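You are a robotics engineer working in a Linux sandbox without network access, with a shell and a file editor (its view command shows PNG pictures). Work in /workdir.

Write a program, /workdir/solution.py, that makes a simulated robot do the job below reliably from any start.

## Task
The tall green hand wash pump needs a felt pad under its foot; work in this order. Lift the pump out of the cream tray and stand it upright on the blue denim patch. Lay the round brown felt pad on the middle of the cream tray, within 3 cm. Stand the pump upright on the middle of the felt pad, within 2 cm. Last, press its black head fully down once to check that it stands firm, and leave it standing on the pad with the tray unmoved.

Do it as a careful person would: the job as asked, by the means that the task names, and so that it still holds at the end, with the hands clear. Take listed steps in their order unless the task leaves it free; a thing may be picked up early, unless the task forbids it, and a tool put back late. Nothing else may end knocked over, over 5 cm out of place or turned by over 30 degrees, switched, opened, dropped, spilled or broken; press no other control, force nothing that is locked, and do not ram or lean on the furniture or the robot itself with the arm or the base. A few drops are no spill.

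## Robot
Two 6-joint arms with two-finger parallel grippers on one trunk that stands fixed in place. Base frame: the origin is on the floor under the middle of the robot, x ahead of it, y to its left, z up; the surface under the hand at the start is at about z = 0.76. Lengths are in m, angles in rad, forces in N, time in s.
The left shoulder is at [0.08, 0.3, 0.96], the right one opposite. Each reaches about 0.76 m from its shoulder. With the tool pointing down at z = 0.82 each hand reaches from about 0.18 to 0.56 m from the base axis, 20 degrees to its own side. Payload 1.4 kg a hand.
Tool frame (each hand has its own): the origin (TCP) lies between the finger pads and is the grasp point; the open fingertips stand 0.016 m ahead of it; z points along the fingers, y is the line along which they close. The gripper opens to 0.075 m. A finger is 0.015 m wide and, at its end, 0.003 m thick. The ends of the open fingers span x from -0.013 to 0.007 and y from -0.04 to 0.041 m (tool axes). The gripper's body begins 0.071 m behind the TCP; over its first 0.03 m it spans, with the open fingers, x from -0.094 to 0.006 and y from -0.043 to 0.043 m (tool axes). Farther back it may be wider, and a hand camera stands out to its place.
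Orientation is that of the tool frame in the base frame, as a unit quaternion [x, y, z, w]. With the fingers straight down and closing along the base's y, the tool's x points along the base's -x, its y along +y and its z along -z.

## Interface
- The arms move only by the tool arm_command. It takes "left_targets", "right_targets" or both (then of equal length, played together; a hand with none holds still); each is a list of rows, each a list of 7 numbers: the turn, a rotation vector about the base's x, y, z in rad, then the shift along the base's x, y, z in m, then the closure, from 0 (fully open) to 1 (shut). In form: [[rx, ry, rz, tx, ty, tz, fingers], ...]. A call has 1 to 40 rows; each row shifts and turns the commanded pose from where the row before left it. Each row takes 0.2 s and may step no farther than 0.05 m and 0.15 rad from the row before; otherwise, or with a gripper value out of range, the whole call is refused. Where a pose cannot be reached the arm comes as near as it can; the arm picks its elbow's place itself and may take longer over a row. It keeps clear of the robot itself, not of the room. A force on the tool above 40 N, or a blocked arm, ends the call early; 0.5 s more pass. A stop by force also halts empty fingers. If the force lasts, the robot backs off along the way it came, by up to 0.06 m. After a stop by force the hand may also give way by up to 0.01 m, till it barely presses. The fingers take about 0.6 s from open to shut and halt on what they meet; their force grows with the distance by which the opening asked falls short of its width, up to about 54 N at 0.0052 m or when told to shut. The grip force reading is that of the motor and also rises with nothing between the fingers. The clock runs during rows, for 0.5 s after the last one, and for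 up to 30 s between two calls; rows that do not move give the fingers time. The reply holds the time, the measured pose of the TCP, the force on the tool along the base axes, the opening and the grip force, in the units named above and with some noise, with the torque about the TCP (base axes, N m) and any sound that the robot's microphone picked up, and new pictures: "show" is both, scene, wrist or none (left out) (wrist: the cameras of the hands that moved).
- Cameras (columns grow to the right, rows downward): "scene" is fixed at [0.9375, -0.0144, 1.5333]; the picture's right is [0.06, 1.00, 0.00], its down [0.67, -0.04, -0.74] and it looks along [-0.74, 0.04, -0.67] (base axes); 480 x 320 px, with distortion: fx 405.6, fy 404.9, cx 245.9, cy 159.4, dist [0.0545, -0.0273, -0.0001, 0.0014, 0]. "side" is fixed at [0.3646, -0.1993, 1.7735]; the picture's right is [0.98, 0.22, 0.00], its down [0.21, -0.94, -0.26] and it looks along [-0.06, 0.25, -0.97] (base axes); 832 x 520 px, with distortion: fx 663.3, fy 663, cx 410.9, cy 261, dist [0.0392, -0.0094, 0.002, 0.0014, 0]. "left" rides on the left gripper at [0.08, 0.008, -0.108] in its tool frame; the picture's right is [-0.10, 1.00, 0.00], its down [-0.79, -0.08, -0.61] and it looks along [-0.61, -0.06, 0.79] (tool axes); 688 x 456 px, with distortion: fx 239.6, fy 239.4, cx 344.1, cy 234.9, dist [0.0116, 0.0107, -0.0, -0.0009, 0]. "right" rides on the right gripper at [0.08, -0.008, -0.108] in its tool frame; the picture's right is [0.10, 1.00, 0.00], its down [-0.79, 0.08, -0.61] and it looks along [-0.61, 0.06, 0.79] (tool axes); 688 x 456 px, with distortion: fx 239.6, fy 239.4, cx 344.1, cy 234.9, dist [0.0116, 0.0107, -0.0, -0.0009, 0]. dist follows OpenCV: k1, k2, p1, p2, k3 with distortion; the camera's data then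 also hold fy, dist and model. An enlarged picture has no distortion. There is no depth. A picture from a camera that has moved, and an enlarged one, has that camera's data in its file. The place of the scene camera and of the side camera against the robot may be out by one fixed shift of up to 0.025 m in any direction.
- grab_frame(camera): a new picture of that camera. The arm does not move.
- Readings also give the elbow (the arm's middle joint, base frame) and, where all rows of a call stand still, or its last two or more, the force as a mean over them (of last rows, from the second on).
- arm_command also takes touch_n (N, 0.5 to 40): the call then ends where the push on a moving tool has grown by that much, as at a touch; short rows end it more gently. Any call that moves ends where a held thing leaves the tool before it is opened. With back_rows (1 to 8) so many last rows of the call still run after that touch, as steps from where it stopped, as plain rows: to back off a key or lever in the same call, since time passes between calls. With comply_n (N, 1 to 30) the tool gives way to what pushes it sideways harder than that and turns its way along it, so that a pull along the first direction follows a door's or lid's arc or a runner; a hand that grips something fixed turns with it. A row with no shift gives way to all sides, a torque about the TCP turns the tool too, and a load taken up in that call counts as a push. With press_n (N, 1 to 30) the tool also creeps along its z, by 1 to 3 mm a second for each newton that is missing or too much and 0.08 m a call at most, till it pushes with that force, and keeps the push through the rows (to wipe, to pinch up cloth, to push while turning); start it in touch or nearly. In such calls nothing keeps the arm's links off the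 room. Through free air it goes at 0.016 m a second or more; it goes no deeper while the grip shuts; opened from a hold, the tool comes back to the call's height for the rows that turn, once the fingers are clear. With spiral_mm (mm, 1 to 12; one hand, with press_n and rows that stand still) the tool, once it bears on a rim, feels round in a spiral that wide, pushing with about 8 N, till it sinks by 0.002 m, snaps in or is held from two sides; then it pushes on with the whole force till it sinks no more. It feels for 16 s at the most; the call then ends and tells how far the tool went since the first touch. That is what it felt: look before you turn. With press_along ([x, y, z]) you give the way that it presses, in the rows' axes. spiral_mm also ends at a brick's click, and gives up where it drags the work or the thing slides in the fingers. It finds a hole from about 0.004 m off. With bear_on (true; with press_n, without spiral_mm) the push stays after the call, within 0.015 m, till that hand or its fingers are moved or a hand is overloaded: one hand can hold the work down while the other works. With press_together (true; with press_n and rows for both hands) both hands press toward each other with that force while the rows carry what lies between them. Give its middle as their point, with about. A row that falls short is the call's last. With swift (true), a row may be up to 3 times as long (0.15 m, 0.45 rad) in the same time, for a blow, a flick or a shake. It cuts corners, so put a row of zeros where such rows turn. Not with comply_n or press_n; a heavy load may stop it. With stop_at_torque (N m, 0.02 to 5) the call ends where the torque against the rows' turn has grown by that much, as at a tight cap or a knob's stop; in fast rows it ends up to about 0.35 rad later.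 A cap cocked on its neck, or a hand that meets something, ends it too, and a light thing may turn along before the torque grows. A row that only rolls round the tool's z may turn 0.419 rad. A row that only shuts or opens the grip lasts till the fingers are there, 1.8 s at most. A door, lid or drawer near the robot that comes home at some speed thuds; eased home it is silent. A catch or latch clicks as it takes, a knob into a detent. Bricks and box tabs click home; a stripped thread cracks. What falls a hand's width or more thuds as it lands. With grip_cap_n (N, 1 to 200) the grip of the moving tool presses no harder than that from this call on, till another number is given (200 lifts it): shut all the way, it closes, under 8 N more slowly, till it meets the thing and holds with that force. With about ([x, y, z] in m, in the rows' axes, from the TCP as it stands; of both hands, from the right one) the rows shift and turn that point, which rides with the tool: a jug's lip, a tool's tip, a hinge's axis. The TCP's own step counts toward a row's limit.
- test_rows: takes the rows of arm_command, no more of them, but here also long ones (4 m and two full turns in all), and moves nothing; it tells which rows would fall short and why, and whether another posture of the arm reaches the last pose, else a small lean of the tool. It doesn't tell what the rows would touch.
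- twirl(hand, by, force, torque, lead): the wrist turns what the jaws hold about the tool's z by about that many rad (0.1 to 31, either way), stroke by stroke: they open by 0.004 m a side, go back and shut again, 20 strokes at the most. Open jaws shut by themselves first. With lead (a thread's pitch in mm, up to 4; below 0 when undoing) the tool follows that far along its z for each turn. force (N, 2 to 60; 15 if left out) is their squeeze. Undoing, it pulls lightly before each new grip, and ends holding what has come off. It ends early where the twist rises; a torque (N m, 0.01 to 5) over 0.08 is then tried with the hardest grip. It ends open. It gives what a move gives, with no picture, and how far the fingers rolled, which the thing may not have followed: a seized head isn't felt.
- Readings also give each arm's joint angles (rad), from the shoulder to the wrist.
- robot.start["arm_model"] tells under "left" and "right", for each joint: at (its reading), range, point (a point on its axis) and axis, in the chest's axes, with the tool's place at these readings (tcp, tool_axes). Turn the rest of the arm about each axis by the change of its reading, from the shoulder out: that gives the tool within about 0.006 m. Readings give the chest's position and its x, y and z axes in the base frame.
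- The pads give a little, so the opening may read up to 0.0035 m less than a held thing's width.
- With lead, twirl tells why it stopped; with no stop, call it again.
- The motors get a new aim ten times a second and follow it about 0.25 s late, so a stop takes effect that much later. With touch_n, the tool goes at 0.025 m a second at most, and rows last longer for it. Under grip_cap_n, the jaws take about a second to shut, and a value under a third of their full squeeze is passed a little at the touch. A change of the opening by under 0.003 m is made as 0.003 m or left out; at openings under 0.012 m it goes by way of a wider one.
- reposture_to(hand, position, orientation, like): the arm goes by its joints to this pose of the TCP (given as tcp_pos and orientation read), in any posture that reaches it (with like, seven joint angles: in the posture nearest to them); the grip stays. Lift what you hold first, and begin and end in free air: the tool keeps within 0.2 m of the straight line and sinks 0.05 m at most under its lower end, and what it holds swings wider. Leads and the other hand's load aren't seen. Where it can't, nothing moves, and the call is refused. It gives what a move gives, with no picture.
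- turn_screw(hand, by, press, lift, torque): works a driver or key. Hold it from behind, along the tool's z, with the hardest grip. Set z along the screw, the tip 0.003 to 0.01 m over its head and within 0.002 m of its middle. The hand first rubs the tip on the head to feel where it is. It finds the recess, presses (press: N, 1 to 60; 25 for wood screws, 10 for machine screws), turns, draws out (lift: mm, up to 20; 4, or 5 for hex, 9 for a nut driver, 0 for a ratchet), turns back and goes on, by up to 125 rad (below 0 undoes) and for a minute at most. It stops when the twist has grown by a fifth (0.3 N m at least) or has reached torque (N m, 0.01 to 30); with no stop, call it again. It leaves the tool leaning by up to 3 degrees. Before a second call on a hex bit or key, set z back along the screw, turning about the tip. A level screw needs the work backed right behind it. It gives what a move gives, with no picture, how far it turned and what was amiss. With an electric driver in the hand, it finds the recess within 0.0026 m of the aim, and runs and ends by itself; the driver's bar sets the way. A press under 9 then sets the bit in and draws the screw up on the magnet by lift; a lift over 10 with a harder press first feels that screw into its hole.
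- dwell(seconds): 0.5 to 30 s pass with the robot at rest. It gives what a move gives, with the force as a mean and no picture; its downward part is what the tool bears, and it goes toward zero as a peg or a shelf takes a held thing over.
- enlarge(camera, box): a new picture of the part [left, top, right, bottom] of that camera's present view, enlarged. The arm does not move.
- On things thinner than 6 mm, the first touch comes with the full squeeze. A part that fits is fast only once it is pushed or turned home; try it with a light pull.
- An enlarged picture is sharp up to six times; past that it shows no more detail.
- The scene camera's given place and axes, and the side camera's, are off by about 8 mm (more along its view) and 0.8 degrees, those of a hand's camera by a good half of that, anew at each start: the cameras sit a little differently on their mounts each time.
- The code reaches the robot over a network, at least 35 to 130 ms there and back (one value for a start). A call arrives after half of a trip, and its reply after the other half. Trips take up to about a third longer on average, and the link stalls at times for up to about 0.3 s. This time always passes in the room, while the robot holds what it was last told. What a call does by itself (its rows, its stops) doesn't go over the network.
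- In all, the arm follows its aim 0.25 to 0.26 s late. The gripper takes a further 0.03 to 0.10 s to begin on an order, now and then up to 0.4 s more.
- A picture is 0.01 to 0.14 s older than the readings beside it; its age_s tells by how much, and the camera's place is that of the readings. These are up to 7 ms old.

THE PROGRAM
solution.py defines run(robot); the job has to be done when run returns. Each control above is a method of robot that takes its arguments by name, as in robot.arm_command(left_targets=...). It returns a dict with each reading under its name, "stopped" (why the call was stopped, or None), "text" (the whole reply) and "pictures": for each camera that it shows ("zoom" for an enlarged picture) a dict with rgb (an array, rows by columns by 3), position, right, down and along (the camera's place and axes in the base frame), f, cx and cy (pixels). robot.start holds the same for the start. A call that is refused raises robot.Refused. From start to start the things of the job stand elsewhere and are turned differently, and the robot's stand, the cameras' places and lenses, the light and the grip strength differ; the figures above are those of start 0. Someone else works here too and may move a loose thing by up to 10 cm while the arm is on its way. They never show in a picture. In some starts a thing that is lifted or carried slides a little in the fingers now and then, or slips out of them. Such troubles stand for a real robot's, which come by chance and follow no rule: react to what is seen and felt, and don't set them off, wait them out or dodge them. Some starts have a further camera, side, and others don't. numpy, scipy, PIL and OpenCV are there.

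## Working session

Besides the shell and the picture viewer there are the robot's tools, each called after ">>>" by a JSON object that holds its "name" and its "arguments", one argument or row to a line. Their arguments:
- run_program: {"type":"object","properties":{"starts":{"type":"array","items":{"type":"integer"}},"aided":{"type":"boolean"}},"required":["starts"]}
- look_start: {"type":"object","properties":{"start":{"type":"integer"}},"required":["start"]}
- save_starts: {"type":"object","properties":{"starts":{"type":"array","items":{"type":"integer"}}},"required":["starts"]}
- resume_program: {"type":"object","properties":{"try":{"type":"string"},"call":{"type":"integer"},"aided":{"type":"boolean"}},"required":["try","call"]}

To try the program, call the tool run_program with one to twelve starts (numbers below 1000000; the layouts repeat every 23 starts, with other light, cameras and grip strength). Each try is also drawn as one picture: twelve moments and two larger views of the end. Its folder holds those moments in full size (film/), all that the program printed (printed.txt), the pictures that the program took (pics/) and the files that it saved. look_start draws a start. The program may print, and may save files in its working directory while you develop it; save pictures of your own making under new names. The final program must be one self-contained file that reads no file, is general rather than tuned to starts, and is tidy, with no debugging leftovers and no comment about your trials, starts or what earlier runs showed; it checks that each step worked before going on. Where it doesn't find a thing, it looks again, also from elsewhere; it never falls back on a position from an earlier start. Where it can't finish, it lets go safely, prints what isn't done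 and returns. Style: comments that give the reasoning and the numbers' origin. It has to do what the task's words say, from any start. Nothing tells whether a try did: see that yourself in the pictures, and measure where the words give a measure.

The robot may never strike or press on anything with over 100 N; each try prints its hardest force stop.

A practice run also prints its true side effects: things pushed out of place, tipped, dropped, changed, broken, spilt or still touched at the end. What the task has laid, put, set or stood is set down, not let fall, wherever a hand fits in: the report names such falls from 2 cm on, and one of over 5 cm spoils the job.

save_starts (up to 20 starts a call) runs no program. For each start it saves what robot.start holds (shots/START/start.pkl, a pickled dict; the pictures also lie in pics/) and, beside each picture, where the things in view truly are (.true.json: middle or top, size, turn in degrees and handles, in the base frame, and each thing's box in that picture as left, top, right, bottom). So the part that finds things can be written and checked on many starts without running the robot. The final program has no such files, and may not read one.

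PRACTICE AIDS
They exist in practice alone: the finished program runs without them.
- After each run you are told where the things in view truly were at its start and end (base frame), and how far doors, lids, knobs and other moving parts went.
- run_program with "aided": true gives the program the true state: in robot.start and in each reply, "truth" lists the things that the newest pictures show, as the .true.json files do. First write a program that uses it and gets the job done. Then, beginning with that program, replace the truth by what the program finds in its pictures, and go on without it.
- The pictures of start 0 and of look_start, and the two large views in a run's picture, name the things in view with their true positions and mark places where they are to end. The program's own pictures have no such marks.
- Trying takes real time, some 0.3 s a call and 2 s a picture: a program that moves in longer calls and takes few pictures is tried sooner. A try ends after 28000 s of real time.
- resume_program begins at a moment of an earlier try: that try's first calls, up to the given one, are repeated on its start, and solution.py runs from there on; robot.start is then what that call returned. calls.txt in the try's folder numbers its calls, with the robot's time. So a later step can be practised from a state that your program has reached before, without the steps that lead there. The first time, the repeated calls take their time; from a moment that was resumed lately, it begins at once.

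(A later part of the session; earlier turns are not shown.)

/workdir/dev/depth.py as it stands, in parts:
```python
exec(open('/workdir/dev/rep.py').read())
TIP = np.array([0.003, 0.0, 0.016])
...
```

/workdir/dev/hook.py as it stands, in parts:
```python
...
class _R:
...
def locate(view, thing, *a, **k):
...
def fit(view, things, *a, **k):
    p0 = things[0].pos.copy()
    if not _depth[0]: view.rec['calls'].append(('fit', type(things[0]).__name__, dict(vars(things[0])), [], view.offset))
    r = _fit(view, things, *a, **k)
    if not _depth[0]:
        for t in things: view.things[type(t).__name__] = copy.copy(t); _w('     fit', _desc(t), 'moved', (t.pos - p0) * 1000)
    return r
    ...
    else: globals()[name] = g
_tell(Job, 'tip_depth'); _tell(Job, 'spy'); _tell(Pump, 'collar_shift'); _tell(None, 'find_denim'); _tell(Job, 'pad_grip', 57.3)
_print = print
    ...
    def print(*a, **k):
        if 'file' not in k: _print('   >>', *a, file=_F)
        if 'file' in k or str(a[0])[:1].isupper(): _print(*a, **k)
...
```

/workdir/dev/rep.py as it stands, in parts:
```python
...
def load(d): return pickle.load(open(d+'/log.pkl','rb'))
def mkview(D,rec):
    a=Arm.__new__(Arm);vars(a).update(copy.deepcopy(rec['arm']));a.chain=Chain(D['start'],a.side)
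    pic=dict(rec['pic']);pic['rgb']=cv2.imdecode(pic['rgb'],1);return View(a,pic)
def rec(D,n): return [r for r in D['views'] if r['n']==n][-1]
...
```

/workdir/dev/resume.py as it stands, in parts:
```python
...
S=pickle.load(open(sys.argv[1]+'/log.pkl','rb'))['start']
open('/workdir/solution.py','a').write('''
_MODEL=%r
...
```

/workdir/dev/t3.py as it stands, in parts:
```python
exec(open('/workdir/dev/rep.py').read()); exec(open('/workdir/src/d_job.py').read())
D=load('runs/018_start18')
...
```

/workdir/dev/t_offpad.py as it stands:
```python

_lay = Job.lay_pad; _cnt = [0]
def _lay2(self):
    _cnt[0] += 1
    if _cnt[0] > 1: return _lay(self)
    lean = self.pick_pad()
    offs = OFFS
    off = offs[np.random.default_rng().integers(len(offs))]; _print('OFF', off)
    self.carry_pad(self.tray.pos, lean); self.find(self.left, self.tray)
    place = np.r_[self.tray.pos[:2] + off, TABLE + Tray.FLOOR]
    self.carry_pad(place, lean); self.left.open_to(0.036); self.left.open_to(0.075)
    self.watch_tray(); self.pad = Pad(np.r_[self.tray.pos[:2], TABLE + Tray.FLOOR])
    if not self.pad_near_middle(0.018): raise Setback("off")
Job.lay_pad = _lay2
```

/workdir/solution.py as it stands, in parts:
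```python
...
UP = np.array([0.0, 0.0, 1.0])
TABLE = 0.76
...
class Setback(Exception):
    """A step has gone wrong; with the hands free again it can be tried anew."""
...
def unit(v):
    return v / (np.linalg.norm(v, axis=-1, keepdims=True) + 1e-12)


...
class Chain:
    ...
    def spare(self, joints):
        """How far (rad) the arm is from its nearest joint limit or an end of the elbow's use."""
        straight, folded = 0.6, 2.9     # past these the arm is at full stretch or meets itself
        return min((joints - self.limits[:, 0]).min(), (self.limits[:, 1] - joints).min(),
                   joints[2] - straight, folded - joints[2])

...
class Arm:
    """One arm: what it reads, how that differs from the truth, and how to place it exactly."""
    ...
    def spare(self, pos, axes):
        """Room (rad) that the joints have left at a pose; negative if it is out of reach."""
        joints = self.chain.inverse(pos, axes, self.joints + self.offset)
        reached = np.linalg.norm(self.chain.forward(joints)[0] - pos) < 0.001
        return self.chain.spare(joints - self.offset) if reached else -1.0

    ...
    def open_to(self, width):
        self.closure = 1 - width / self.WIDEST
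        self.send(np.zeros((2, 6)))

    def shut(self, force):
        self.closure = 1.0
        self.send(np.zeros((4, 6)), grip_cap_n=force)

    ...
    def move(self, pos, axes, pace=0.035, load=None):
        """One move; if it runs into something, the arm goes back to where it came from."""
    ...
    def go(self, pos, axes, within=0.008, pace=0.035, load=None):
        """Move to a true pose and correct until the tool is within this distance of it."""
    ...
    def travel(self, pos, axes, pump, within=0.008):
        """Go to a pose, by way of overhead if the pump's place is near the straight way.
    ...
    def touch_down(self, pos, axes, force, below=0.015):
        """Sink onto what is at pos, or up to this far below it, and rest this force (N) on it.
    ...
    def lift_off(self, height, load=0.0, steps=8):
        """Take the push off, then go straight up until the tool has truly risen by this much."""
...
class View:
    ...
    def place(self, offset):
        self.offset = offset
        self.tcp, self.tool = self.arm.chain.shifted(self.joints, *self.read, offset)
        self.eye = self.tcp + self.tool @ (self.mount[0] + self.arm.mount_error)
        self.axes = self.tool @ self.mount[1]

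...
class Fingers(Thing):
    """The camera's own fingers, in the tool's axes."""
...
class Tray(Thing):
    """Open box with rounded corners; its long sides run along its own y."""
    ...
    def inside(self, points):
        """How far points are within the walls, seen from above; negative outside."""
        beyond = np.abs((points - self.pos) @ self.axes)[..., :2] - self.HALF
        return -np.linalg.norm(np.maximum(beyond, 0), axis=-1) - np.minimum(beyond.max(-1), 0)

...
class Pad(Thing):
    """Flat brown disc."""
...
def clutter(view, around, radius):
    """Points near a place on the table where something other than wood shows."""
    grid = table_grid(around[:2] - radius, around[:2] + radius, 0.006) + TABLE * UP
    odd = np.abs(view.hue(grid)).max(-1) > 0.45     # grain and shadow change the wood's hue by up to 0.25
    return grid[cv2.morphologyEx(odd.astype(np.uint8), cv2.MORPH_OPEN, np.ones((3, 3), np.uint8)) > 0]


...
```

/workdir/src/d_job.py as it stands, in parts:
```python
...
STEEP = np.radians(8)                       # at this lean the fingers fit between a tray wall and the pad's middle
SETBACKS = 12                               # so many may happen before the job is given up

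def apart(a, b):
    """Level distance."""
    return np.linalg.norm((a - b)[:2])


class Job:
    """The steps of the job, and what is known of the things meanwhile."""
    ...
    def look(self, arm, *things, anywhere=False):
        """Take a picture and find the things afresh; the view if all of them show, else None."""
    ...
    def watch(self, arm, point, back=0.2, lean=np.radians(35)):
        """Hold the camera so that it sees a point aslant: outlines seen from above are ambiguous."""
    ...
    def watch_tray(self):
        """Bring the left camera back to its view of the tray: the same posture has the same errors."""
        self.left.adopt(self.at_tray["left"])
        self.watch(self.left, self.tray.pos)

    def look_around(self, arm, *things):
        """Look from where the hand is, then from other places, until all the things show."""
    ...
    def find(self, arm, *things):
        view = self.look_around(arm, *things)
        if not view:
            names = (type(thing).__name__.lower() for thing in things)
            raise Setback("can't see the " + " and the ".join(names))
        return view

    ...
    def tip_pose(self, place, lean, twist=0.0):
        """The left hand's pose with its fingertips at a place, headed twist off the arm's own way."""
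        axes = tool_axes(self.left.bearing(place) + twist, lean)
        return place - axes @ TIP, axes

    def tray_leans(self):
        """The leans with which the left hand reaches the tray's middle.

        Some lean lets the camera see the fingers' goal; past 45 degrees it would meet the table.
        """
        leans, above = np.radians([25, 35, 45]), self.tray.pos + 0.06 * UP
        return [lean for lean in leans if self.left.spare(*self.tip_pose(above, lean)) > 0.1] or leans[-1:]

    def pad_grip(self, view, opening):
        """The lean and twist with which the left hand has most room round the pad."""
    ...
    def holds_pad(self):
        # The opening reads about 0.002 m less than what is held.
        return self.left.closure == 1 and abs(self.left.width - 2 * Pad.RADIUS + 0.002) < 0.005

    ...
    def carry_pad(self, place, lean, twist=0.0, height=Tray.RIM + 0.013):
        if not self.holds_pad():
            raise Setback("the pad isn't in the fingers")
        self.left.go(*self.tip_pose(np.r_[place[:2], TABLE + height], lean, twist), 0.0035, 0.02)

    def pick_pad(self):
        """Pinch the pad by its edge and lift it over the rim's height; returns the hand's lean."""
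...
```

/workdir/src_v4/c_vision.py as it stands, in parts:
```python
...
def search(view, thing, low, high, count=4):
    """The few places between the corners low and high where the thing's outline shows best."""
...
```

```bash
cd /workdir && for s in 19 14 1; do echo "#### $s"; awk '/Setback: off/{f=1} f' runs/028_start$s/trace.txt | grep -E "pad_grip \[|PIC left|locate Pad|l grip 1|Setback|STOP" | sed 's/foot \[[^]]*\] tilt \[[^]]*\]\/[0-9]* //; s/denim.*//; s/dtcp.*//' | cut -c1-110 | head -28; done
```

```text
#### 19
   >> Setback: off.
103 PIC left pad [483 240 762] tray [485 100] 
     locate Pad 0.91/29 [483.9 245.2 763.8] tilt [ 0. -0.] moved [ 1.4  4.1 -0.1] 
   >> pad_grip [ 45. -80.]
106 PIC left pad [483 240 762] tray [485 100] 
     locate Pad NOT FOUND moved [0. 0. 0.] 
   >> Setback: the pad isn't where it was.
111 PIC left pad [483 240 762] tray [485 100] 
     locate Pad 0.91/29 [487.8 243.9 760. ] tilt [ 0. -0.] moved [ 3.9 -0.6 -0. ] 
   >> pad_grip [ 45. -80.]
114 PIC left pad [483 240 762] tray [485 100] 
     locate Pad 0.59/19 [479.6 253.7 760. ] tilt [0. 0.] moved [-7.9  9.8  0. ] 
120 PIC left pad [483 240 762] tray [485 100] 
     locate Pad 0.59/19 [479.  263.1 760.2] tilt [0. 0.] moved [-0.6  9.3  0.1] 
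   >> Setback: the pad isn't where it was.
124 PIC left pad [483 240 762] tray [485 100] 
     locate Pad 0.88/28 [496.8 249.2 760.1] tilt [0. 0.] moved [ 17.8 -13.9  -0. ] 
   >> pad_grip [ 45. -80.]
127 PIC left pad [483 240 762] tray [485 100] 
     locate Pad NOT FOUND moved [0. 0. 0.] 
   >> Setback: the pad isn't where it was.
131 PIC left pad [483 240 762] tray [485 100] 
     locate Pad 0.88/28 [493.4 247.5 760. ] tilt [0. 0.] moved [ 0.3 -0.9 -0. ] 
   >> pad_grip [ 45. -80.]
134 PIC left pad [483 240 762] tray [485 100] 
     locate Pad 0.59/19 [480.6 254.2 760. ] tilt [0. 0.] moved [-12.4   6.9   0. ] 
137 PIC left pad [483 240 762] tray [485 100] 
     locate Pad 0.59/19 [480.9 261.6 760. ] tilt [0. 0.] moved [0.3 7.4 0. ] 
#### 14
   >> Setback: off.
77 PIC left pad [455 184 762] tray [485  50] 
     locate Pad 1.00/32 [453.5 192.3 763.8] tilt [ 0. -0.] moved [ 0.2  3.2 -0.1] 
   >> pad_grip [25.  0.]
80 PIC left pad [455 184 762] tray [485  50] 
     locate Pad 0.88/28 [459.1 191.9 760. ] tilt [ 0. -0.] moved [ 6.4 -0.5 -0. ] 
82 PIC left pad [455 184 762] tray [485  50] 
     locate Pad 0.84/27 [459.  191.6 760. ] tilt [0. 0.] moved [-0.1 -0.3  0. ] 
88 l grip 1.00 w 2.9 11.7 at [457.6 191.1 782.8]
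   >> Setback: the pad isn't in the fingers.
93 PIC left pad [489 194 762] tray [462  62] 
     locate Pad 1.00/32 [495.7 199.9 760. ] tilt [0. 0.] moved [36.7  8.3 -0. ] 
95 PIC left pad [489 194 762] tray [462  62] 
     locate Pad 1.00/32 [495.9 200.1 760. ] tilt [0. 0.] moved [ 0.2  0.2 -0. ] 
97 PIC left pad [489 194 762] tray [462  62] 
     locate Pad NOT FOUND moved [0. 0. 0.] 
99 PIC left pad [489 194 762] tray [462  62] 
     locate Pad 1.00/32 [495.  201.6 760. ] tilt [0. 0.] moved [-0.9  1.5 -0. ] 
   >> pad_grip [ 25. -20.]
102 PIC left pad [489 194 762] tray [462  62] 
     locate Pad 0.88/28 [492.  198.7 760. ] tilt [ 0. -0.] moved [ 1.9 -4.3  0. ] 
104 PIC left pad [489 194 762] tray [462  62] 
     locate Pad 0.88/28 [492.9 198.3 760. ] tilt [ 0. -0.] moved [ 0.9 -0.4 -0. ] 
111 l grip 1.00 w 2.9 13.0 at [492.3 197.7 783.3]
   >> Setback: the pad isn't in the fingers.
116 PIC left pad [610 351 762] tray [437  86] 
     locate Pad NOT FOUND moved [0. 0. 0.] 
118 PIC left pad [610 351 762] tray [437  86] 
#### 1
   >> Setback: off.
101 PIC left pad [501 187 762] tray [535  50] 
     locate Pad 0.88/28 [490.  193.5 763.7] tilt [ 0. -0.] moved [-0.4  2.1 -0.1] 
   >> pad_grip [25.  0.]
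104 PIC left pad [501 187 762] tray [535  50] 
     locate Pad 0.91/29 [495.6 193.9 760. ] tilt [ 0. -0.] moved [ 7. -0. -0.] 
106 PIC left pad [501 187 762] tray [535  51] 
     locate Pad 0.88/28 [495.8 193.5 760. ] tilt [ 0. -0.] moved [ 0.2 -0.4  0.1] 
112 l grip 1.00 w 2.7 21.3 at [500.2 191.6 788.2]
   >> Setback: the pad isn't in the fingers.
   !! STOPPED stopped in row 6 (left hand): the held thing left the tool; the commanded pose is now the measur
117 PIC left pad [502 191 762] tray [505  71] 
     locate Pad NOT FOUND moved [0. 0. 0.] 
119 PIC left pad [502 191 762] tray [505  71] 
     locate Pad NOT FOUND moved [0. 0. 0.] 
121 PIC left pad [502 191 762] tray [505  71] 
     locate Pad NOT FOUND moved [0. 0. 0.] 
123 PIC left pad [502 191 762] tray [505  71] 
     locate Pad NOT FOUND moved [0. 0. 0.] 
125 PIC left pad [502 191 762] tray [505  71] 
     locate Pad NOT FOUND moved [0. 0. 0.] 
127 PIC left pad [502 191 762] tray [505  71] 
     locate Pad NOT FOUND moved [0. 0. 0.] 
129 PIC left pad [502 191 762] tray [505  71] 
     locate Pad NOT FOUND moved [0. 0. 0.] 
131 PIC left pad [502 191 762] tray [505  71] 
     locate Pad 0.88/28 [585.8 159.4 760. ] tilt [ 0. -0.] moved [ 90. -34.  -0.] 
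   >> pad_grip [ 45. -40.]
```

```bash
cd /workdir && python3 -c "
import cv2,numpy as np
ims=[cv2.resize(cv2.imread(f'runs/028_{n}.jpg'),None,fx=0.5,fy=0.5,interpolation=cv2.INTER_AREA) for n in ('start19/v111l','start19/v114l','start19/v120l','start14/v082l')]
cv2.imwrite('/tmp/m.png',np.vstack([np.hstack(ims[:2]),np.hstack(ims[2:])]))"; python3 -c "
import pickle,numpy as np
s=pickle.load(open('/workdir/shots/0/start.pkl','rb'));print(np.round(s['arm_model']['left']['range'],2))"; cat dev/rep.py | head -40
```

```text
[[-2.58  3.02]
 [-1.54  2.06]
 [ 0.    0.  ]
 [ 0.03  3.05]
 [-1.54  1.54]
 [ 0.03  3.11]
 [-2.06  2.06]]
"""offline replay helpers for runs with the hook's log.pkl"""
import pickle,sys,glob,os
for f in ('a_core','b_arm','c_vision'): exec(compile(open(f'/workdir/src/{f}.py').read(),f,'exec'),globals())
np.set_printoptions(precision=1,suppress=True,linewidth=200)
def load(d): return pickle.load(open(d+'/log.pkl','rb'))
def mkview(D,rec):
    a=Arm.__new__(Arm);vars(a).update(copy.deepcopy(rec['arm']));a.chain=Chain(D['start'],a.side)
    pic=dict(rec['pic']);pic['rgb']=cv2.imdecode(pic['rgb'],1);return View(a,pic)
def rec(D,n): return [r for r in D['views'] if r['n']==n][-1]
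def draw(view, things, sc=2):
    im = np.clip(view.rgb - 12, 0, 255).astype(np.uint8)[..., ::-1].copy()
    im = cv2.resize(im, None, fx=sc, fy=sc, interpolation=cv2.INTER_CUBIC)
    T = lambda a: tuple(np.clip((a + .5) * sc - .5, -99, 9999).round().astype(int).tolist())
    for t in things:
        _, px, n, cues = t.outline(view); o, w = view.edges(px, n, cues, 2); sh = t.visible(view, px)
        for a, oo, ww, s in zip(px, o, w, sh):
            if s: cv2.circle(im, T(a), 1, (255, 0, 0) if ww > 0 and abs(oo) < 1.2 else (0, 0, 255), -1)
    return im
def montage(ims,cols,name='/workdir/dev/m.png'):
    H=max(i.shape[0] for i in ims);W=max(i.shape[1] for i in ims);rows=(len(ims)+cols-1)//cols
    M=np.zeros((rows*H,cols*W,3),np.uint8)
    for k,i in enumerate(ims): M[k//cols*H:k//cols*H+i.shape[0],k%cols*W:k%cols*W+i.shape[1]]=i
    cv2.imwrite(name,M)
```

View /tmp/m.png

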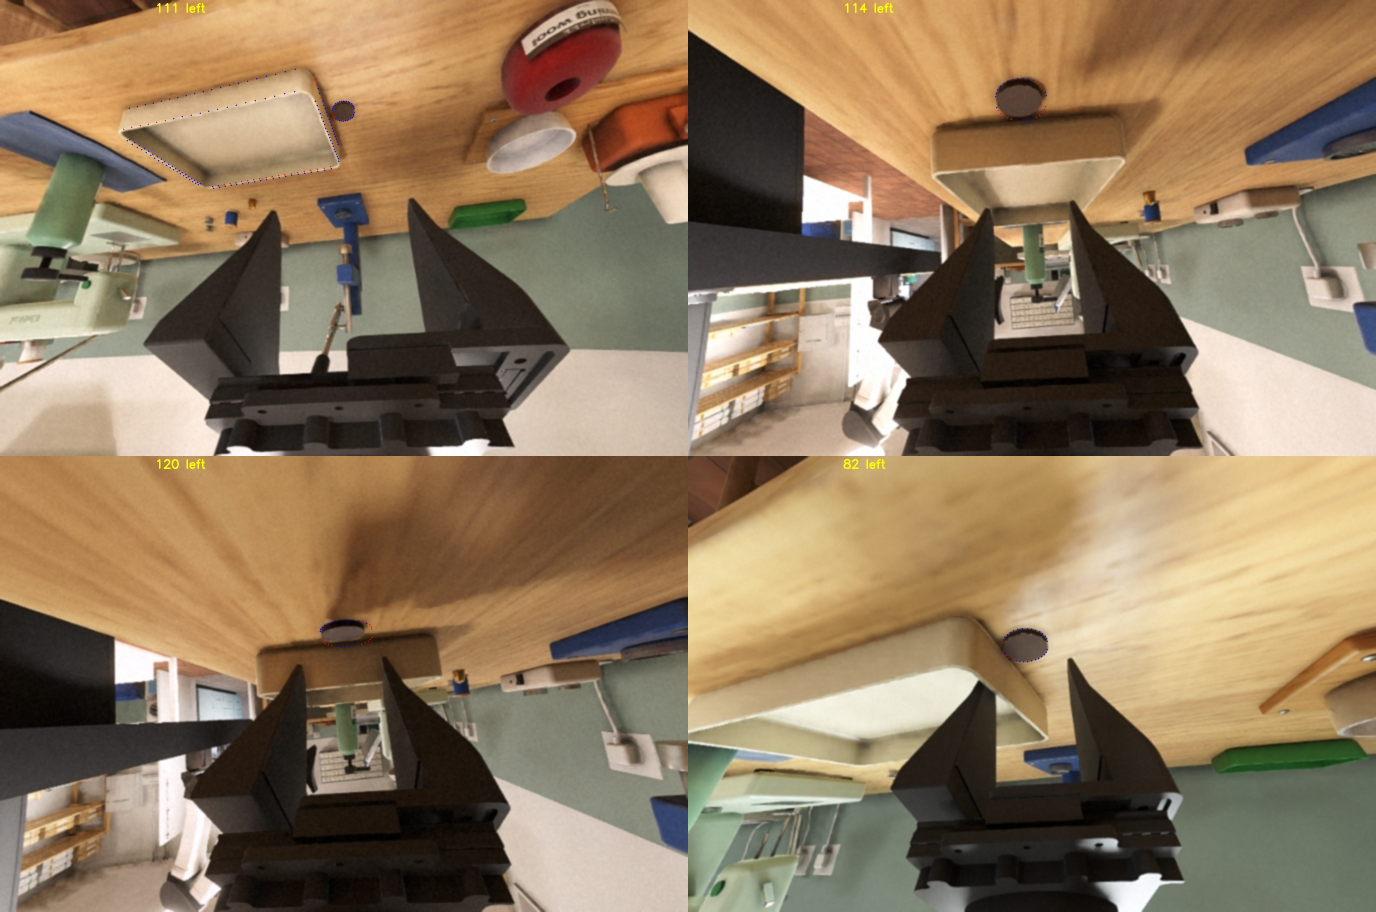

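```bash
cd /workdir && python3 - <<'P'
import re,glob
n=0
for f in sorted(glob.glob('runs/0[12]*/trace.txt')):
    t=open(f).read()
    if 'OFF' in open(f.replace('trace.txt','printed.txt')).read():
        t=t  # forced drop
    n+=1
    L=t.split('\n')
    last=None
    for i,l in enumerate(L):
        m=re.search(r'pad \[\s*(-?\d+)\s+(-?\d+)\s+(-?\d+)\] tray \[\s*(-?\d+)\s+(-?\d+)\]',l)
        if m: last=list(map(int,m.groups()))
        if re.search(r"Setback: (the left arm was stopped|the pad isn't where)",l) and last:
            nx=[re.search(r'pad \[\s*(-?\d+)\s+(-?\d+)\s+(-?\d+)\] tray \[\s*(-?\d+)\s+(-?\d+)\]',x) for x in L[i:]]
            nx=[list(map(int,x.groups())) for x in nx if x][:1]
            first=re.search(r'pad \[\s*(-?\d+)\s+(-?\d+)\s+(-?\d+)\]',t).groups()
            if nx and not re.search('start(17|19)',f[8:]) or nx and '025' in f: print(f[5:20],l.strip()[12:50],'first',first,'then rel tray',nx[0][0]-nx[0][3],nx[0][1]-nx[0][4])
print(n)
P
grep -A8 "left arm was stopped" runs/020_start2001/trace.txt | head -12 | cut -c1-140;  grep -A14 "Setback: the left arm was stopped" runs/020_start2001/trace.txt | grep "locate Pad" | cut -c1-100; grep -B6 "STOPPED" runs/028_start10/trace.txt | cut -c1-140; grep -n "locate Pad" runs/020_start2002/trace.txt runs/020_start2009/trace.txt runs/021_start2009/trace.txt 2>/dev/null| cut -c1-120 | head -20
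```

```text
018_start18/tra the pad isn't where it was. first ('556', '254', '762') then rel tray 120 118
019_start1003/t the pad isn't where it was. first ('462', '214', '762') then rel tray 40 199
019_start1006/t the pad isn't where it was. first ('381', '285', '762') then rel tray 1 152
025_start17/tra the left arm was stopped: stopped in r first ('381', '285', '762') then rel tray 30 45
028_start1/trac the pad isn't where it was. first ('481', '289', '762') then rel tray -3 120
028_start10/tra the pad isn't where it was. first ('566', '308', '762') then rel tray 0 159
028_start10/tra the left arm was stopped: stopped in r first ('566', '308', '762') then rel tray -4 -3
028_start6/trac the pad isn't where it was. first ('437', '263', '762') then rel tray -11 178
70
   >> Setback: the left arm was stopped: stopped in row 6 (left hand): the held thing left the tool; the commanded pose is now the measured 
== free_hands
== free_left
85 l mv [ 0.  0. 60.] at [433.8 216.8 883. ] err [-1.8  0.6 -1.7] [ 0.   0.2 -0. ] F [ 0.9  0.9 -2.9] w 0.0
86 l grip 0.00 w 75.0 0.0 at [434.  217.  884.8]
== free_right
== lay_pad
87 l mv [-111.6   62.5   85.2] at [323.3 279.5 969.1] err [ 1.  -0.  -0.9] [-0.   0.1  0.4] F [ 2.9 -1.5  1. ] w 75.0
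== find
     locate Pad 1.00/32 [450.4 265.  760. ] tilt [ 0. -0.] moved [ 8.4 -5.2 -0. ] dtcp [ 2.  -0.2  2
     locate Tray 0.87/71 [543.6  96.7 759.9] tilt [-0. -0.] moved [1.5 0.4 0. ] dtcp [-0.9  1.4 -3.3] [ 0.5  0.2 -0. ]
== carry_pad
80 l mv [1.2 0.4 2.4] at [539.   98.9 820.4] err [-0.9  0.6 -2.4] [-0.   0.1  0.2] F [-1.3  0.1 -0.8] w 25.2
== carry_pad
81 l mv [  0.9  -0.6 -24.6] at [538.4  98.7 796.4] err [-1.5  0.3  0.6] [ 0.2 -0.1 -0.3] F [-0.1  0.   1.2] w 25.2
== leave_pad
   !! STOPPED stopped in row 3 (left hand): the held thing left the tool; the commanded pose is now the measured one
runs/020_start2002/trace.txt:8:     locate Pad 1.00/32 [471.1 288.7 759.9] tilt [ 0. -0.] moved [-8.9  8.7 -0.1] dtcp [-
runs/020_start2002/trace.txt:90:     locate Pad 1.00/32 [475.  294.8 759.9] tilt [ 0. -0.] moved [ 3.9  6.  -0.1] dtcp [
runs/020_start2002/trace.txt:97:     locate Pad 1.00/32 [473.3 295.  760. ] tilt [ 0. -0.] moved [ 1.7  0.8 -0. ] dtcp [
runs/020_start2002/trace.txt:100:     locate Pad NOT FOUND moved [0. 0. 0.] dtcp [0. 0. 0.] [0. 0. 0.]
runs/020_start2002/trace.txt:111:     locate Pad 1.00/32 [559.3 330.9 760. ] tilt [ 0. -0.] moved [86.  35.8 -0. ] dtcp 
runs/020_start2002/trace.txt:118:     locate Pad 1.00/32 [549.4 334.4 760. ] tilt [ 0. -0.] moved [ 1.7  3.8 -0. ] dtcp 
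runs/020_start2002/trace.txt:121:     locate Pad 1.00/32 [549.4 334.3 760. ] tilt [ 0. -0.] moved [-0.  -0.2  0. ] dtcp 
runs/020_start2002/trace.txt:151:     locate Pad 1.00/32 [520.4  58.1 764. ] tilt [ 0. -0.] moved [-4.4 -0.6 -0.1] dtcp 
runs/020_start2002/trace.txt:251:     locate Pad 1.00/32 [520.7  58.8 763.8] tilt [ 0. -0.] moved [ 1.   0.2 -0.1] dtcp 
runs/021_start2009/trace.txt:8:     locate Pad 1.00/32 [426.5 296.8 759.9] tilt [ 0. -0.] moved [-53.5  16.8  -0.1] dtcp
runs/021_start2009/trace.txt:89:     locate Pad 1.00/32 [430.8 302.9 759.9] tilt [ 0. -0.] moved [ 4.2  6.1 -0.1] dtcp [
runs/021_start2009/trace.txt:96:     locate Pad 1.00/32 [429.6 300.9 760. ] tilt [ 0. -0.] moved [-0.2 -1.3 -0. ] dtcp [
runs/021_start2009/trace.txt:99:     locate Pad 1.00/32 [504.7 285.6 760. ] tilt [ 0. -0.] moved [ 75.2 -15.3   0. ] dtc
runs/021_start2009/trace.txt:110:     locate Pad 1.00/32 [508.9 286.1 760. ] tilt [ 0. -0.] moved [ 4.1  0.5 -0. ] dtcp 
runs/021_start2009/trace.txt:117:     locate Pad 1.00/32 [503.5 285.5 760. ] tilt [ 0. -0.] moved [-0.1 -1.  -0. ] dtcp 
runs/021_start2009/trace.txt:120:     locate Pad 1.00/32 [503.5 284.9 760. ] tilt [0. 0.] moved [ 0.  -0.5  0. ] dtcp [-
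runs/021_start2009/trace.txt:153:     locate Pad 1.00/32 [471.6 100.3 763.9] tilt [ 0. -0.] moved [ 2.1  4.4 -0.1] dtcp 
runs/021_start2009/trace.txt:187:     locate Pad 1.00/32 [473.   99.2 763.8] tilt [ 0. -0.] moved [ 0.9 -0.4 -0.1] dtcp 
```

```bash
cd /workdir && grep -H ">> pad_grip" runs/0[12]*/trace.txt | grep -v "02[4-8]_" | sed 's/.*pad_grip//' | sort | uniq -c; grep -H ">> pad_grip" runs/0[12]*/trace.txt | grep -v "02[4-8]_" | grep -v "25\.  *0\.\]" | sed 's/runs\///; s/\/trace.txt: *>> pad_grip//' | tr '\n' ';'; sed -n '/def pad_grip/,/def press_head/p' src/d_job.py | sed -n 1,105p
```

```text
      6  [ 25. -20.]
      4  [ 25. -40.]
      1  [ 25. -60.]
      2  [ 25. -80.]
     26  [25.  0.]
      1  [25. 20.]
      1  [25. 40.]
      1  [25. 80.]
      1  [35. 20.]
      3  [35. 40.]
018_start14 [ 25. -20.];018_start15 [ 25. -20.];018_start18 [25. 80.];019_start1002 [ 25. -40.];019_start1003 [ 25. -20.];019_start1004 [ 25. -20.];019_start1006 [ 25. -80.];020_start2002 [25. 20.];020_start2003 [ 25. -60.];020_start2005 [ 25. -80.];021_start2014 [ 25. -40.];021_start2014 [35. 20.];021_start2014 [35. 40.];021_start2014 [35. 40.];021_start2014 [35. 40.];021_start2014 [25. 40.];021_start2015 [ 25. -20.];021_start2016 [ 25. -20.];022_start2014 [ 25. -40.];023_start2014 [ 25. -40.];    def pad_grip(self, view, opening):
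        """The lean and twist with which the left hand has most room round the pad."""
        arm, pad, choices = self.left, self.pad.pos, []
        others = clutter(view, pad, 0.16)
        others = others[(self.tray.inside(others) < -0.04) & (np.linalg.norm(others - pad, axis=1) > 0.025)]
        for lean in (STEEP, *self.tray_leans()) if self.tray.inside(pad) > 0 else self.tray_leans():
            for twist in np.radians(np.arange(-100, 101, 20)):
                pos, axes = self.tip_pose(pad, lean, twist)
                if min(arm.spare(pos, axes), arm.spare(pos + 0.07 * UP, axes)) < 0.05:
                    continue
                skin = pos + Fingers.skin(opening) @ axes.T
                height = skin[:, 2] - TABLE
                room = np.hypot(self.tray.inside(skin), np.maximum(height - Tray.RIM, 0)).min()
                if len(others):     # their height doesn't show, so take 0.06 m for it
                    across = np.linalg.norm((skin[:, None] - others)[..., :2], axis=-1).min(1)
                    room = min(room, np.hypot(across, np.maximum(height - 0.06, 0)).min())
                # 0.018 m of room is ample; given that, take the plainest pose.
                choices.append((min(room, 0.018) - 0.003 * abs(twist) - 0.01 * abs(lean - 0.4), lean, twist))
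        if not choices:
            raise Setback("the pad is out of reach")
        return max(choices)[1:]

    def holds_pad(self):
        # The opening reads about 0.002 m less than what is held.
        return self.left.closure == 1 and abs(self.left.width - 2 * Pad.RADIUS + 0.002) < 0.005

    def pad_near_middle(self, within):
        self.watch_tray()
        view = self.look_around(self.left, self.pad, self.tray)
        if not view or apart(self.pad.pos, self.tray.pos) > within:
            return False
        self.at_tray["left"] = view
        return True

    def leave_pad(self, pos, axes, below=0.015):
        """Set the pad down; open just off the surface, as fingers that bear on the tray would drag it."""
        arm = self.left
        arm.touch_down(pos, axes, 1.0, below)
        arm.lift_off(0.0025)
        arm.open_to(2 * Pad.RADIUS + 0.008)
        arm.go(arm.pos + 0.05 * UP, arm.pose[1], 0.01, 0.015)
        arm.open_to(Arm.WIDEST)

    def carry_pad(self, place, lean, twist=0.0, height=Tray.RIM + 0.013):
        if not self.holds_pad():
            raise Setback("the pad isn't in the fingers")
        self.left.go(*self.tip_pose(np.r_[place[:2], TABLE + height], lean, twist), 0.0035, 0.02)

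    def pick_pad(self):
        """Pinch the pad by its edge and lift it over the rim's height; returns the hand's lean."""
        arm, opening = self.left, 2 * Pad.RADIUS + 0.016
        self.watch(arm, self.pad.pos, 0.12)
        view = self.look_around(arm, self.pad, self.tray)
        if not view:    # only a steep look shows a pad that lies close behind a wall of the tray
            self.watch(arm, self.tray.pos, 0.02, STEEP)
            view = self.find(arm, self.pad, self.tray)
        in_tray = self.tray.inside(self.pad.pos) > 0
        self.pad.pos[2] = TABLE + Tray.FLOOR * in_tray
        lean, twist = self.pad_grip(view, opening)
        arm.open_to(opening)
        for rise in (0.07, 0.018):
            aimed = self.pad.pos
            arm.travel(*self.tip_pose(aimed + rise * UP, lean, twist), self.pump.pos, 0.002 + rise / 25)
            # In the tray a wall may hide it from here; the look before then has to do.
            if not (self.look(arm, self.pad) or in_tray) or apart(self.pad.pos, aimed) > 0.004 + rise / 5:
                raise Setback("the pad isn't where it was")
        # The pad is thinner than the arm is exact, so the fingers feel for the table and shut along it.
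        if not arm.touch_down(*self.tip_pose(self.pad.pos, lean, twist), 1.5):
            raise Setback("the fingers didn't reach the table")
        arm.lift_off(0.0003, steps=2)   # more would wind the arm up till it jumps above the pad
        arm.shut(10)    # gently, as felt squashes
        self.carry_pad(self.pad.pos, lean, twist)
        return lean

    def lay_pad(self):
        lean = self.pick_pad()
        for _ in range(3):      # follow the tray if it has been moved meanwhile
            aimed, lean = self.tray.pos, max(lean, min(self.tray_leans()))
            self.carry_pad(aimed, lean)
            self.find(self.left, self.tray)
            if apart(self.tray.pos, aimed) < 0.03:
                break
        self.pad = Pad(np.r_[self.tray.pos[:2], TABLE + Tray.FLOOR])
        self.carry_pad(self.pad.pos, lean)
        self.carry_pad(self.pad.pos, lean, height=Tray.FLOOR + 0.016)
        self.leave_pad(*self.tip_pose(self.pad.pos, lean))
        if not self.pad_near_middle(0.018):     # 0.03 is allowed; the rest is for the camera's error
            raise Setback("the pad isn't on the middle of the tray")

    # ---- Pressing the head (left hand)

    def tip_depth(self, pump):
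        """How far the left fingertips are below the top of the unpressed head, as their camera sees it.

        The pump is followed from picture to picture, with a short reach, so
        that the dark gap under the pressed head can't pass for its neck.
        """
        view = self.left.view()
        fit(view, [pump], reaches=(7, 5, 3, 2, 2))
        return Pump.TOP - (view.tcp + view.tool @ TIP - pump.pos) @ pump.axes[:, 2]

    def touch_head(self):
        """Rest the shut fingers on the middle of the head; returns the TCP's place there."""
        arm = self.left
        for lean in np.radians([35, 40, 45, 50, 60]):   # the steeper the hand, the stiffer it presses
```

```bash
cd /workdir && for g in "01[89]" "02[01]" "02[2-5]"; do echo $g $(for d in runs/${g}_*; do grep ">> pad_off_middle" $d/trace.txt | awk '$3<30{printf "%.0f ", $3; exit}'; done); done; python3 - <<'P'
import re,glob,numpy as np
for f in sorted(glob.glob('runs/02[2-8]*/trace.txt')):
    L=open(f).read().split('\n');o=[]
    for i,l in enumerate(L):
        if l.startswith('== carry_pad'):
            for x in L[i+1:i+8]:
                if x.startswith('== carry_pad') or x.startswith('== leave'): break
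                m=re.search(r'locate Tray (\S+) .*moved \[\s*(\S+)\s+(\S+)\s',x)
                if m: o.append('%s:%.0f'%(m[1],np.hypot(float(m[2]),float(m[3]))));break
    print(f[5:18],o,end='; ')
P
```

```text
01[89] 7 4 1 5 2 6 2 8 2 2 7 9 4 11
02[01] 6 9 3 4 7 9 13 9 3 7 5 7 5 1 3 7
02[2-5] 0 8 8 3 7 12 3 3 6 3 1
022_start2009 ['0.87/67:8']; 022_start2010 ['0.72/53:23']; 022_start2014 ['0.78/52:6']; 023_start2014 ['0.78/43:97', '0.67/46:3']; 024_start11/t ['0.90/67:1', '0.69/54:4']; 024_start17/t ['0.90/64:7']; 024_start21/t ['0.68/56:22', '0.66/56:23']; 024_start3/tr ['0.68/36:33', 'NOT:0']; 024_start7/tr ['0.74/57:9', '0.92/70:6']; 025_start13/t ['0.78/53:4']; 025_start17/t ['0.76/54:14', '0.83/60:8']; 025_start3/tr ['NOT:0', '0.89/60:3']; 025_start9/tr ['0.66/47:11', '0.89/65:2']; 027_start13/t ['0.80/53:6', 'NOT:0']; 027_start17/t ['0.90/65:7', '0.91/65:5']; 027_start5/tr ['0.91/73:3', '0.89/73:5']; 027_start9/tr ['0.70/49:11', '0.70/52:10']; 028_start1/tr ['0.90/72:1']; 028_start10/t ['0.87/71:2', '0.90/70:2']; 028_start14/t ['0.88/69:1']; 028_start19/t ['0.86/66:3']; 028_start6/tr ['0.67/51:4', '0.69/55:18']; 
```

```bash
cd /workdir && cp -r src src_v5 && python3 - <<'P'
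p='src/d_job.py';s=open(p).read()
a=s.index('    def pad_grip(self'); b=s.index('    def holds_pad(self')
s=s[:a]+'''    def find_pad(self):
        arm = self.left
        self.watch(arm, self.pad.pos, 0.12)
        view = self.look_around(arm, self.pad, self.tray)
        if not view:    # only a steep look shows a pad that lies close behind a wall of the tray
            self.watch(arm, self.tray.pos, 0.02, STEEP)
            view = self.find(arm, self.pad, self.tray)
        self.pad.pos[2] = TABLE + Tray.FLOOR * (self.tray.inside(self.pad.pos) > 0)
        return view

    def roomiest(self, view, place):
        """The lean and twist with which the left hand, as wide as it is, has most room at the pad."""
        arm, in_tray, choices = self.left, self.tray.inside(place) > 0, []
        others = clutter(view, place, 0.16)
        others = others[(self.tray.inside(others) < -0.04) & (np.linalg.norm(others - place, axis=1) > 0.025)]
        for lean in [STEEP] * in_tray.item() + list(self.tray_leans()):
            for twist in np.radians(np.arange(-100, 101, 20)):
                pos, axes = self.tip_pose(place, lean, twist)
                if min(arm.spare(pos, axes), arm.spare(pos + 0.07 * UP, axes)) < 0.05:
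                    continue
                skin = pos + Fingers.skin(arm.width) @ axes.T
                height = skin[:, 2] - TABLE
                # Below the rim, all of the hand has to stay on the pad's side of the wall.
                room = np.maximum(self.tray.inside(skin) * (1 if in_tray else -1), height - Tray.RIM).min()
                if len(others):     # their height doesn't show, so take 0.06 m for it
                    across = np.linalg.norm((skin[:, None] - others)[..., :2], axis=-1).min(1)
                    room = min(room, np.hypot(across, np.maximum(height - 0.06, 0)).min())
                # 0.018 m of room is ample; given that, take the plainest pose, untwisted and leaning 0.4 rad.
                if room > 0:
                    choices.append((min(room, 0.018) - 0.003 * abs(twist) - 0.01 * abs(lean - 0.4), lean, twist))
        if not choices:
            raise Setback("the fingers can't get at the pad")
        return max(choices)[1:]

    def reach_pad(self, view, offset, force):
        """Rest the fingertips at this offset from the pad, looking on the way; returns lean and twist."""
        arm = self.left
        lean, twist = self.roomiest(view, self.pad.pos + offset)
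        may_hide = self.tray.inside(self.pad.pos) > -CRAMPED    # behind a wall; the earlier look then has to do
        for rise in (0.07, 0.018):
            aimed = self.pad.pos
            arm.travel(*self.tip_pose(aimed + offset + rise * UP, lean, twist), self.pump.pos, 0.002 + rise / 25)
            if not (self.look(arm, self.pad) or may_hide) or apart(self.pad.pos, aimed) > 0.004 + rise / 5:
                raise Setback("the pad isn't where it was")
        # The pad is thinner than the arm is exact, so the fingers feel their way down.
        if not arm.touch_down(*self.tip_pose(self.pad.pos + offset, lean, twist), force):
            raise Setback("the fingers didn't reach the pad")
        return lean, twist

    def draw_pad_clear(self, view):
        """Slide the pad away from a wall of the tray under the shut fingertips, which grip it better than the table."""
        arm, pad = self.left, self.pad.pos
        away = unit(np.abs(self.tray.inside(pad + 0.01 * np.eye(3))) - np.abs(self.tray.inside(pad - 0.01 * np.eye(3))))
        arm.shut(10)
        self.reach_pad(view, 0.005 * away + Pad.HEIGHT * UP, 2.0)
        pos, axes = arm.pose
        arm.move(pos + 0.035 * away, axes, 0.008)
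        arm.lift_off(0.003)
        arm.go(arm.pos + 0.05 * UP, axes, 0.01, 0.015)
        arm.open_to(Arm.WIDEST)

'''+s[b:]
a=s.index('    def pick_pad(self'); b=s.index('        self.pad = Pad(np.r_[self.tray.pos[:2], TABLE + Tray.FLOOR])')
s=s[:a]+'''    def pick_pad(self):
        """Pinch the pad by its edge and lift it over the rim's height; returns the hand's lean."""
        arm, view = self.left, self.find_pad()
        if abs(self.tray.inside(self.pad.pos)) < CRAMPED:
            self.draw_pad_clear(view)
            view = self.find_pad()
        arm.open_to(2 * Pad.RADIUS + 0.016)
        lean, twist = self.reach_pad(view, 0, 1.5)
        arm.lift_off(0.0003, steps=2)   # more would wind the arm up till it jumps above the pad
        arm.shut(10)    # gently, as felt squashes
        self.carry_pad(self.pad.pos, lean, twist)
        return lean

    def lay_pad(self):
        lean = self.pick_pad()
        for _ in range(3):      # follow the tray if it has been moved meanwhile
            aimed, lean = self.tray.pos, max(lean, min(self.tray_leans()))
            self.carry_pad(aimed, lean)
            # From so close only a part of the tray shows: enough to tell a move, but not the exact place.
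            tray = copy.copy(self.tray)
            if not locate(self.left.view(), tray, aimed[:2] - 0.12, aimed[:2] + 0.12) or apart(tray.pos, aimed) > 0.025:
                self.watch_tray()
                self.find(self.left, self.tray)
            if apart(self.tray.pos, aimed) < 0.025:
                break
'''+s[b:]
s=s.replace('''SETBACKS = 12 ''','''CRAMPED = Pad.RADIUS + 0.013                # nearer to a wall than this, the pad leaves no room for a finger
SETBACKS = 12 ''')
s=s.replace("for lean in [STEEP] * in_tray.item() + list(self.tray_leans()):","for lean in (STEEP, *self.tray_leans()) if in_tray else self.tray_leans():")
open(p,'w').write(s)
P
sed -i "s/'pad_grip'/'roomiest'/" dev/hook.py; grep -n "for name in\|_stage\|'==\|\"==" dev/hook.py | head; cat > /tmp/chk.py <<'P'
import runpy,pickle,json,glob,numpy as np,copy,re
G=runpy.run_path('/workdir/solution.py')
exec(open('/workdir/dev/rep.py').read())
exec(compile(open('/workdir/src/d_job.py').read(),'d','exec'),globals())
for d in sorted(glob.glob('/workdir/runs/01[89]_*')+glob.glob('/workdir/runs/02[0-3]_*')):
    t=open(d+'/trace.txt').read()
    try: D=load(d)
    except Exception as e: continue
    seg=t[:t.index('>> pad_grip')]
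    n=int(re.findall(r'\n(\d+) PIC left',seg)[-1])
    g=lambda k: np.array([float(x) for x in re.findall(r'locate %s \S+/\d+ \[([^\]]*)\]'%k,seg)[-1].split()])/1000
    try: v=mkview(D,rec(D,n))
    except Exception as e: print(d,'skip',e); continue
    j=Job.__new__(Job); j.left=v.arm; j.tray=Tray(g('Tray')); j.pad=Pad(g('Pad'))
    fit(v,[j.pad,j.tray],True); v.arm.width=0.044
    print(d[-13:],'wall %.0f'%(1000*j.tray.inside(j.pad.pos)),'old',re.search(r'>> pad_grip (.*)',t)[1],'new',np.degrees(j.roomiest(v,j.pad.pos)))
P
./build.sh && cd /tmp/imp && python3 /tmp/chk.py
```

```text
91:                if n not in getattr(Job, 'QUIET', ()): _w('==', n)
1332 lines
s/018_start10 wall -88 old [25.  0.] new [25.  0.]
s/018_start14 wall -44 old [ 25. -20.] new [ 25. -20.]
s/018_start15 wall -46 old [ 25. -20.] new [ 25. -20.]
s/018_start16 wall -63 old [25.  0.] new [25.  0.]
s/018_start18 wall -34 old [25. 80.] new [25. 80.]
s/018_start19 wall -114 old [25.  0.] new [25.  0.]
019_start1001 wall -59 old [25.  0.] new [25.  0.]
019_start1002 wall -32 old [ 25. -40.] new [ 25. -40.]
019_start1003 wall -44 old [ 25. -20.] new [ 25. -20.]
019_start1004 wall -47 old [ 25. -20.] new [ 25. -20.]
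019_start1005 wall -63 old [25.  0.] new [25.  0.]
019_start1006 wall -115 old [25.  0.] new [25.  0.]
s/019_start20 wall -91 old [25.  0.] new [25.  0.]
s/019_start21 wall -78 old [25.  0.] new [25.  0.]
020_start2001 wall -97 old [25.  0.] new [25.  0.]
020_start2002 wall -119 old [25.  0.] new [25.  0.]
020_start2003 wall -39 old [ 25. -60.] new [ 25. -60.]
020_start2004 wall -68 old [25.  0.] new [25.  0.]
020_start2005 wall -30 old [ 25. -80.] new [ 35. -80.]
020_start2006 wall -50 old [25.  0.] new [ 25. -20.]
020_start2007 wall -96 old [25.  0.] new [25.  0.]
020_start2008 wall -100 old [25.  0.] new [25.  0.]
021_start2009 wall -81 old [25.  0.] new [25.  0.]
021_start2010 wall -80 old [25.  0.] new [25.  0.]
021_start2011 wall -88 old [25.  0.] new [25.  0.]
021_start2012 wall -115 old [25.  0.] new [25.  0.]
021_start2013 wall -59 old [25.  0.] new [25.  0.]
021_start2014 wall -32 old [ 25. -40.] new [ 25. -40.]
021_start2015 wall -44 old [ 25. -20.] new [ 25. -20.]
021_start2016 wall -47 old [ 25. -20.] new [ 25. -20.]
022_start2009 wall -81 old [25.  0.] new [25.  0.]
022_start2010 wall -80 old [25.  0.] new [25.  0.]
022_start2014 wall -32 old [ 25. -40.] new [ 25. -40.]
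023_start2014 wall -32 old [ 25. -40.] new [ 25. -40.]
```

```bash
cd /workdir && python3 - <<'P'
p='src/d_job.py';s=open(p).read()
old='''                room = np.maximum(self.tray.inside(skin) * (1 if in_tray else -1), height - Tray.RIM).min()
'''
new='''                across = self.tray.inside(skin) * (1 if in_tray else -1)
                room = np.hypot(np.maximum(across, 0), np.maximum(height - Tray.RIM, 0)).min()
'''
assert old in s; s=s.replace(old,new); open(p,'w').write(s)
P
./build.sh && cd /tmp/imp && python3 /tmp/chk.py | awk '{l=$0; sub(/.*old /,"",l); split(l,a," new "); if (a[1]!=a[2]) print}'; cd /workdir; cat dev/t_offpad.py >> solution.py && echo "OFFS=[(0,0.14),(-0.03,0.135),(0.03,0.137)]" >> solution.py && cd /tmp/imp && python3 -c "import runpy; print(runpy.run_path('/workdir/solution.py')['run'])"
```

```text
1333 lines
<function run at 0x7f84c62a9260>
```

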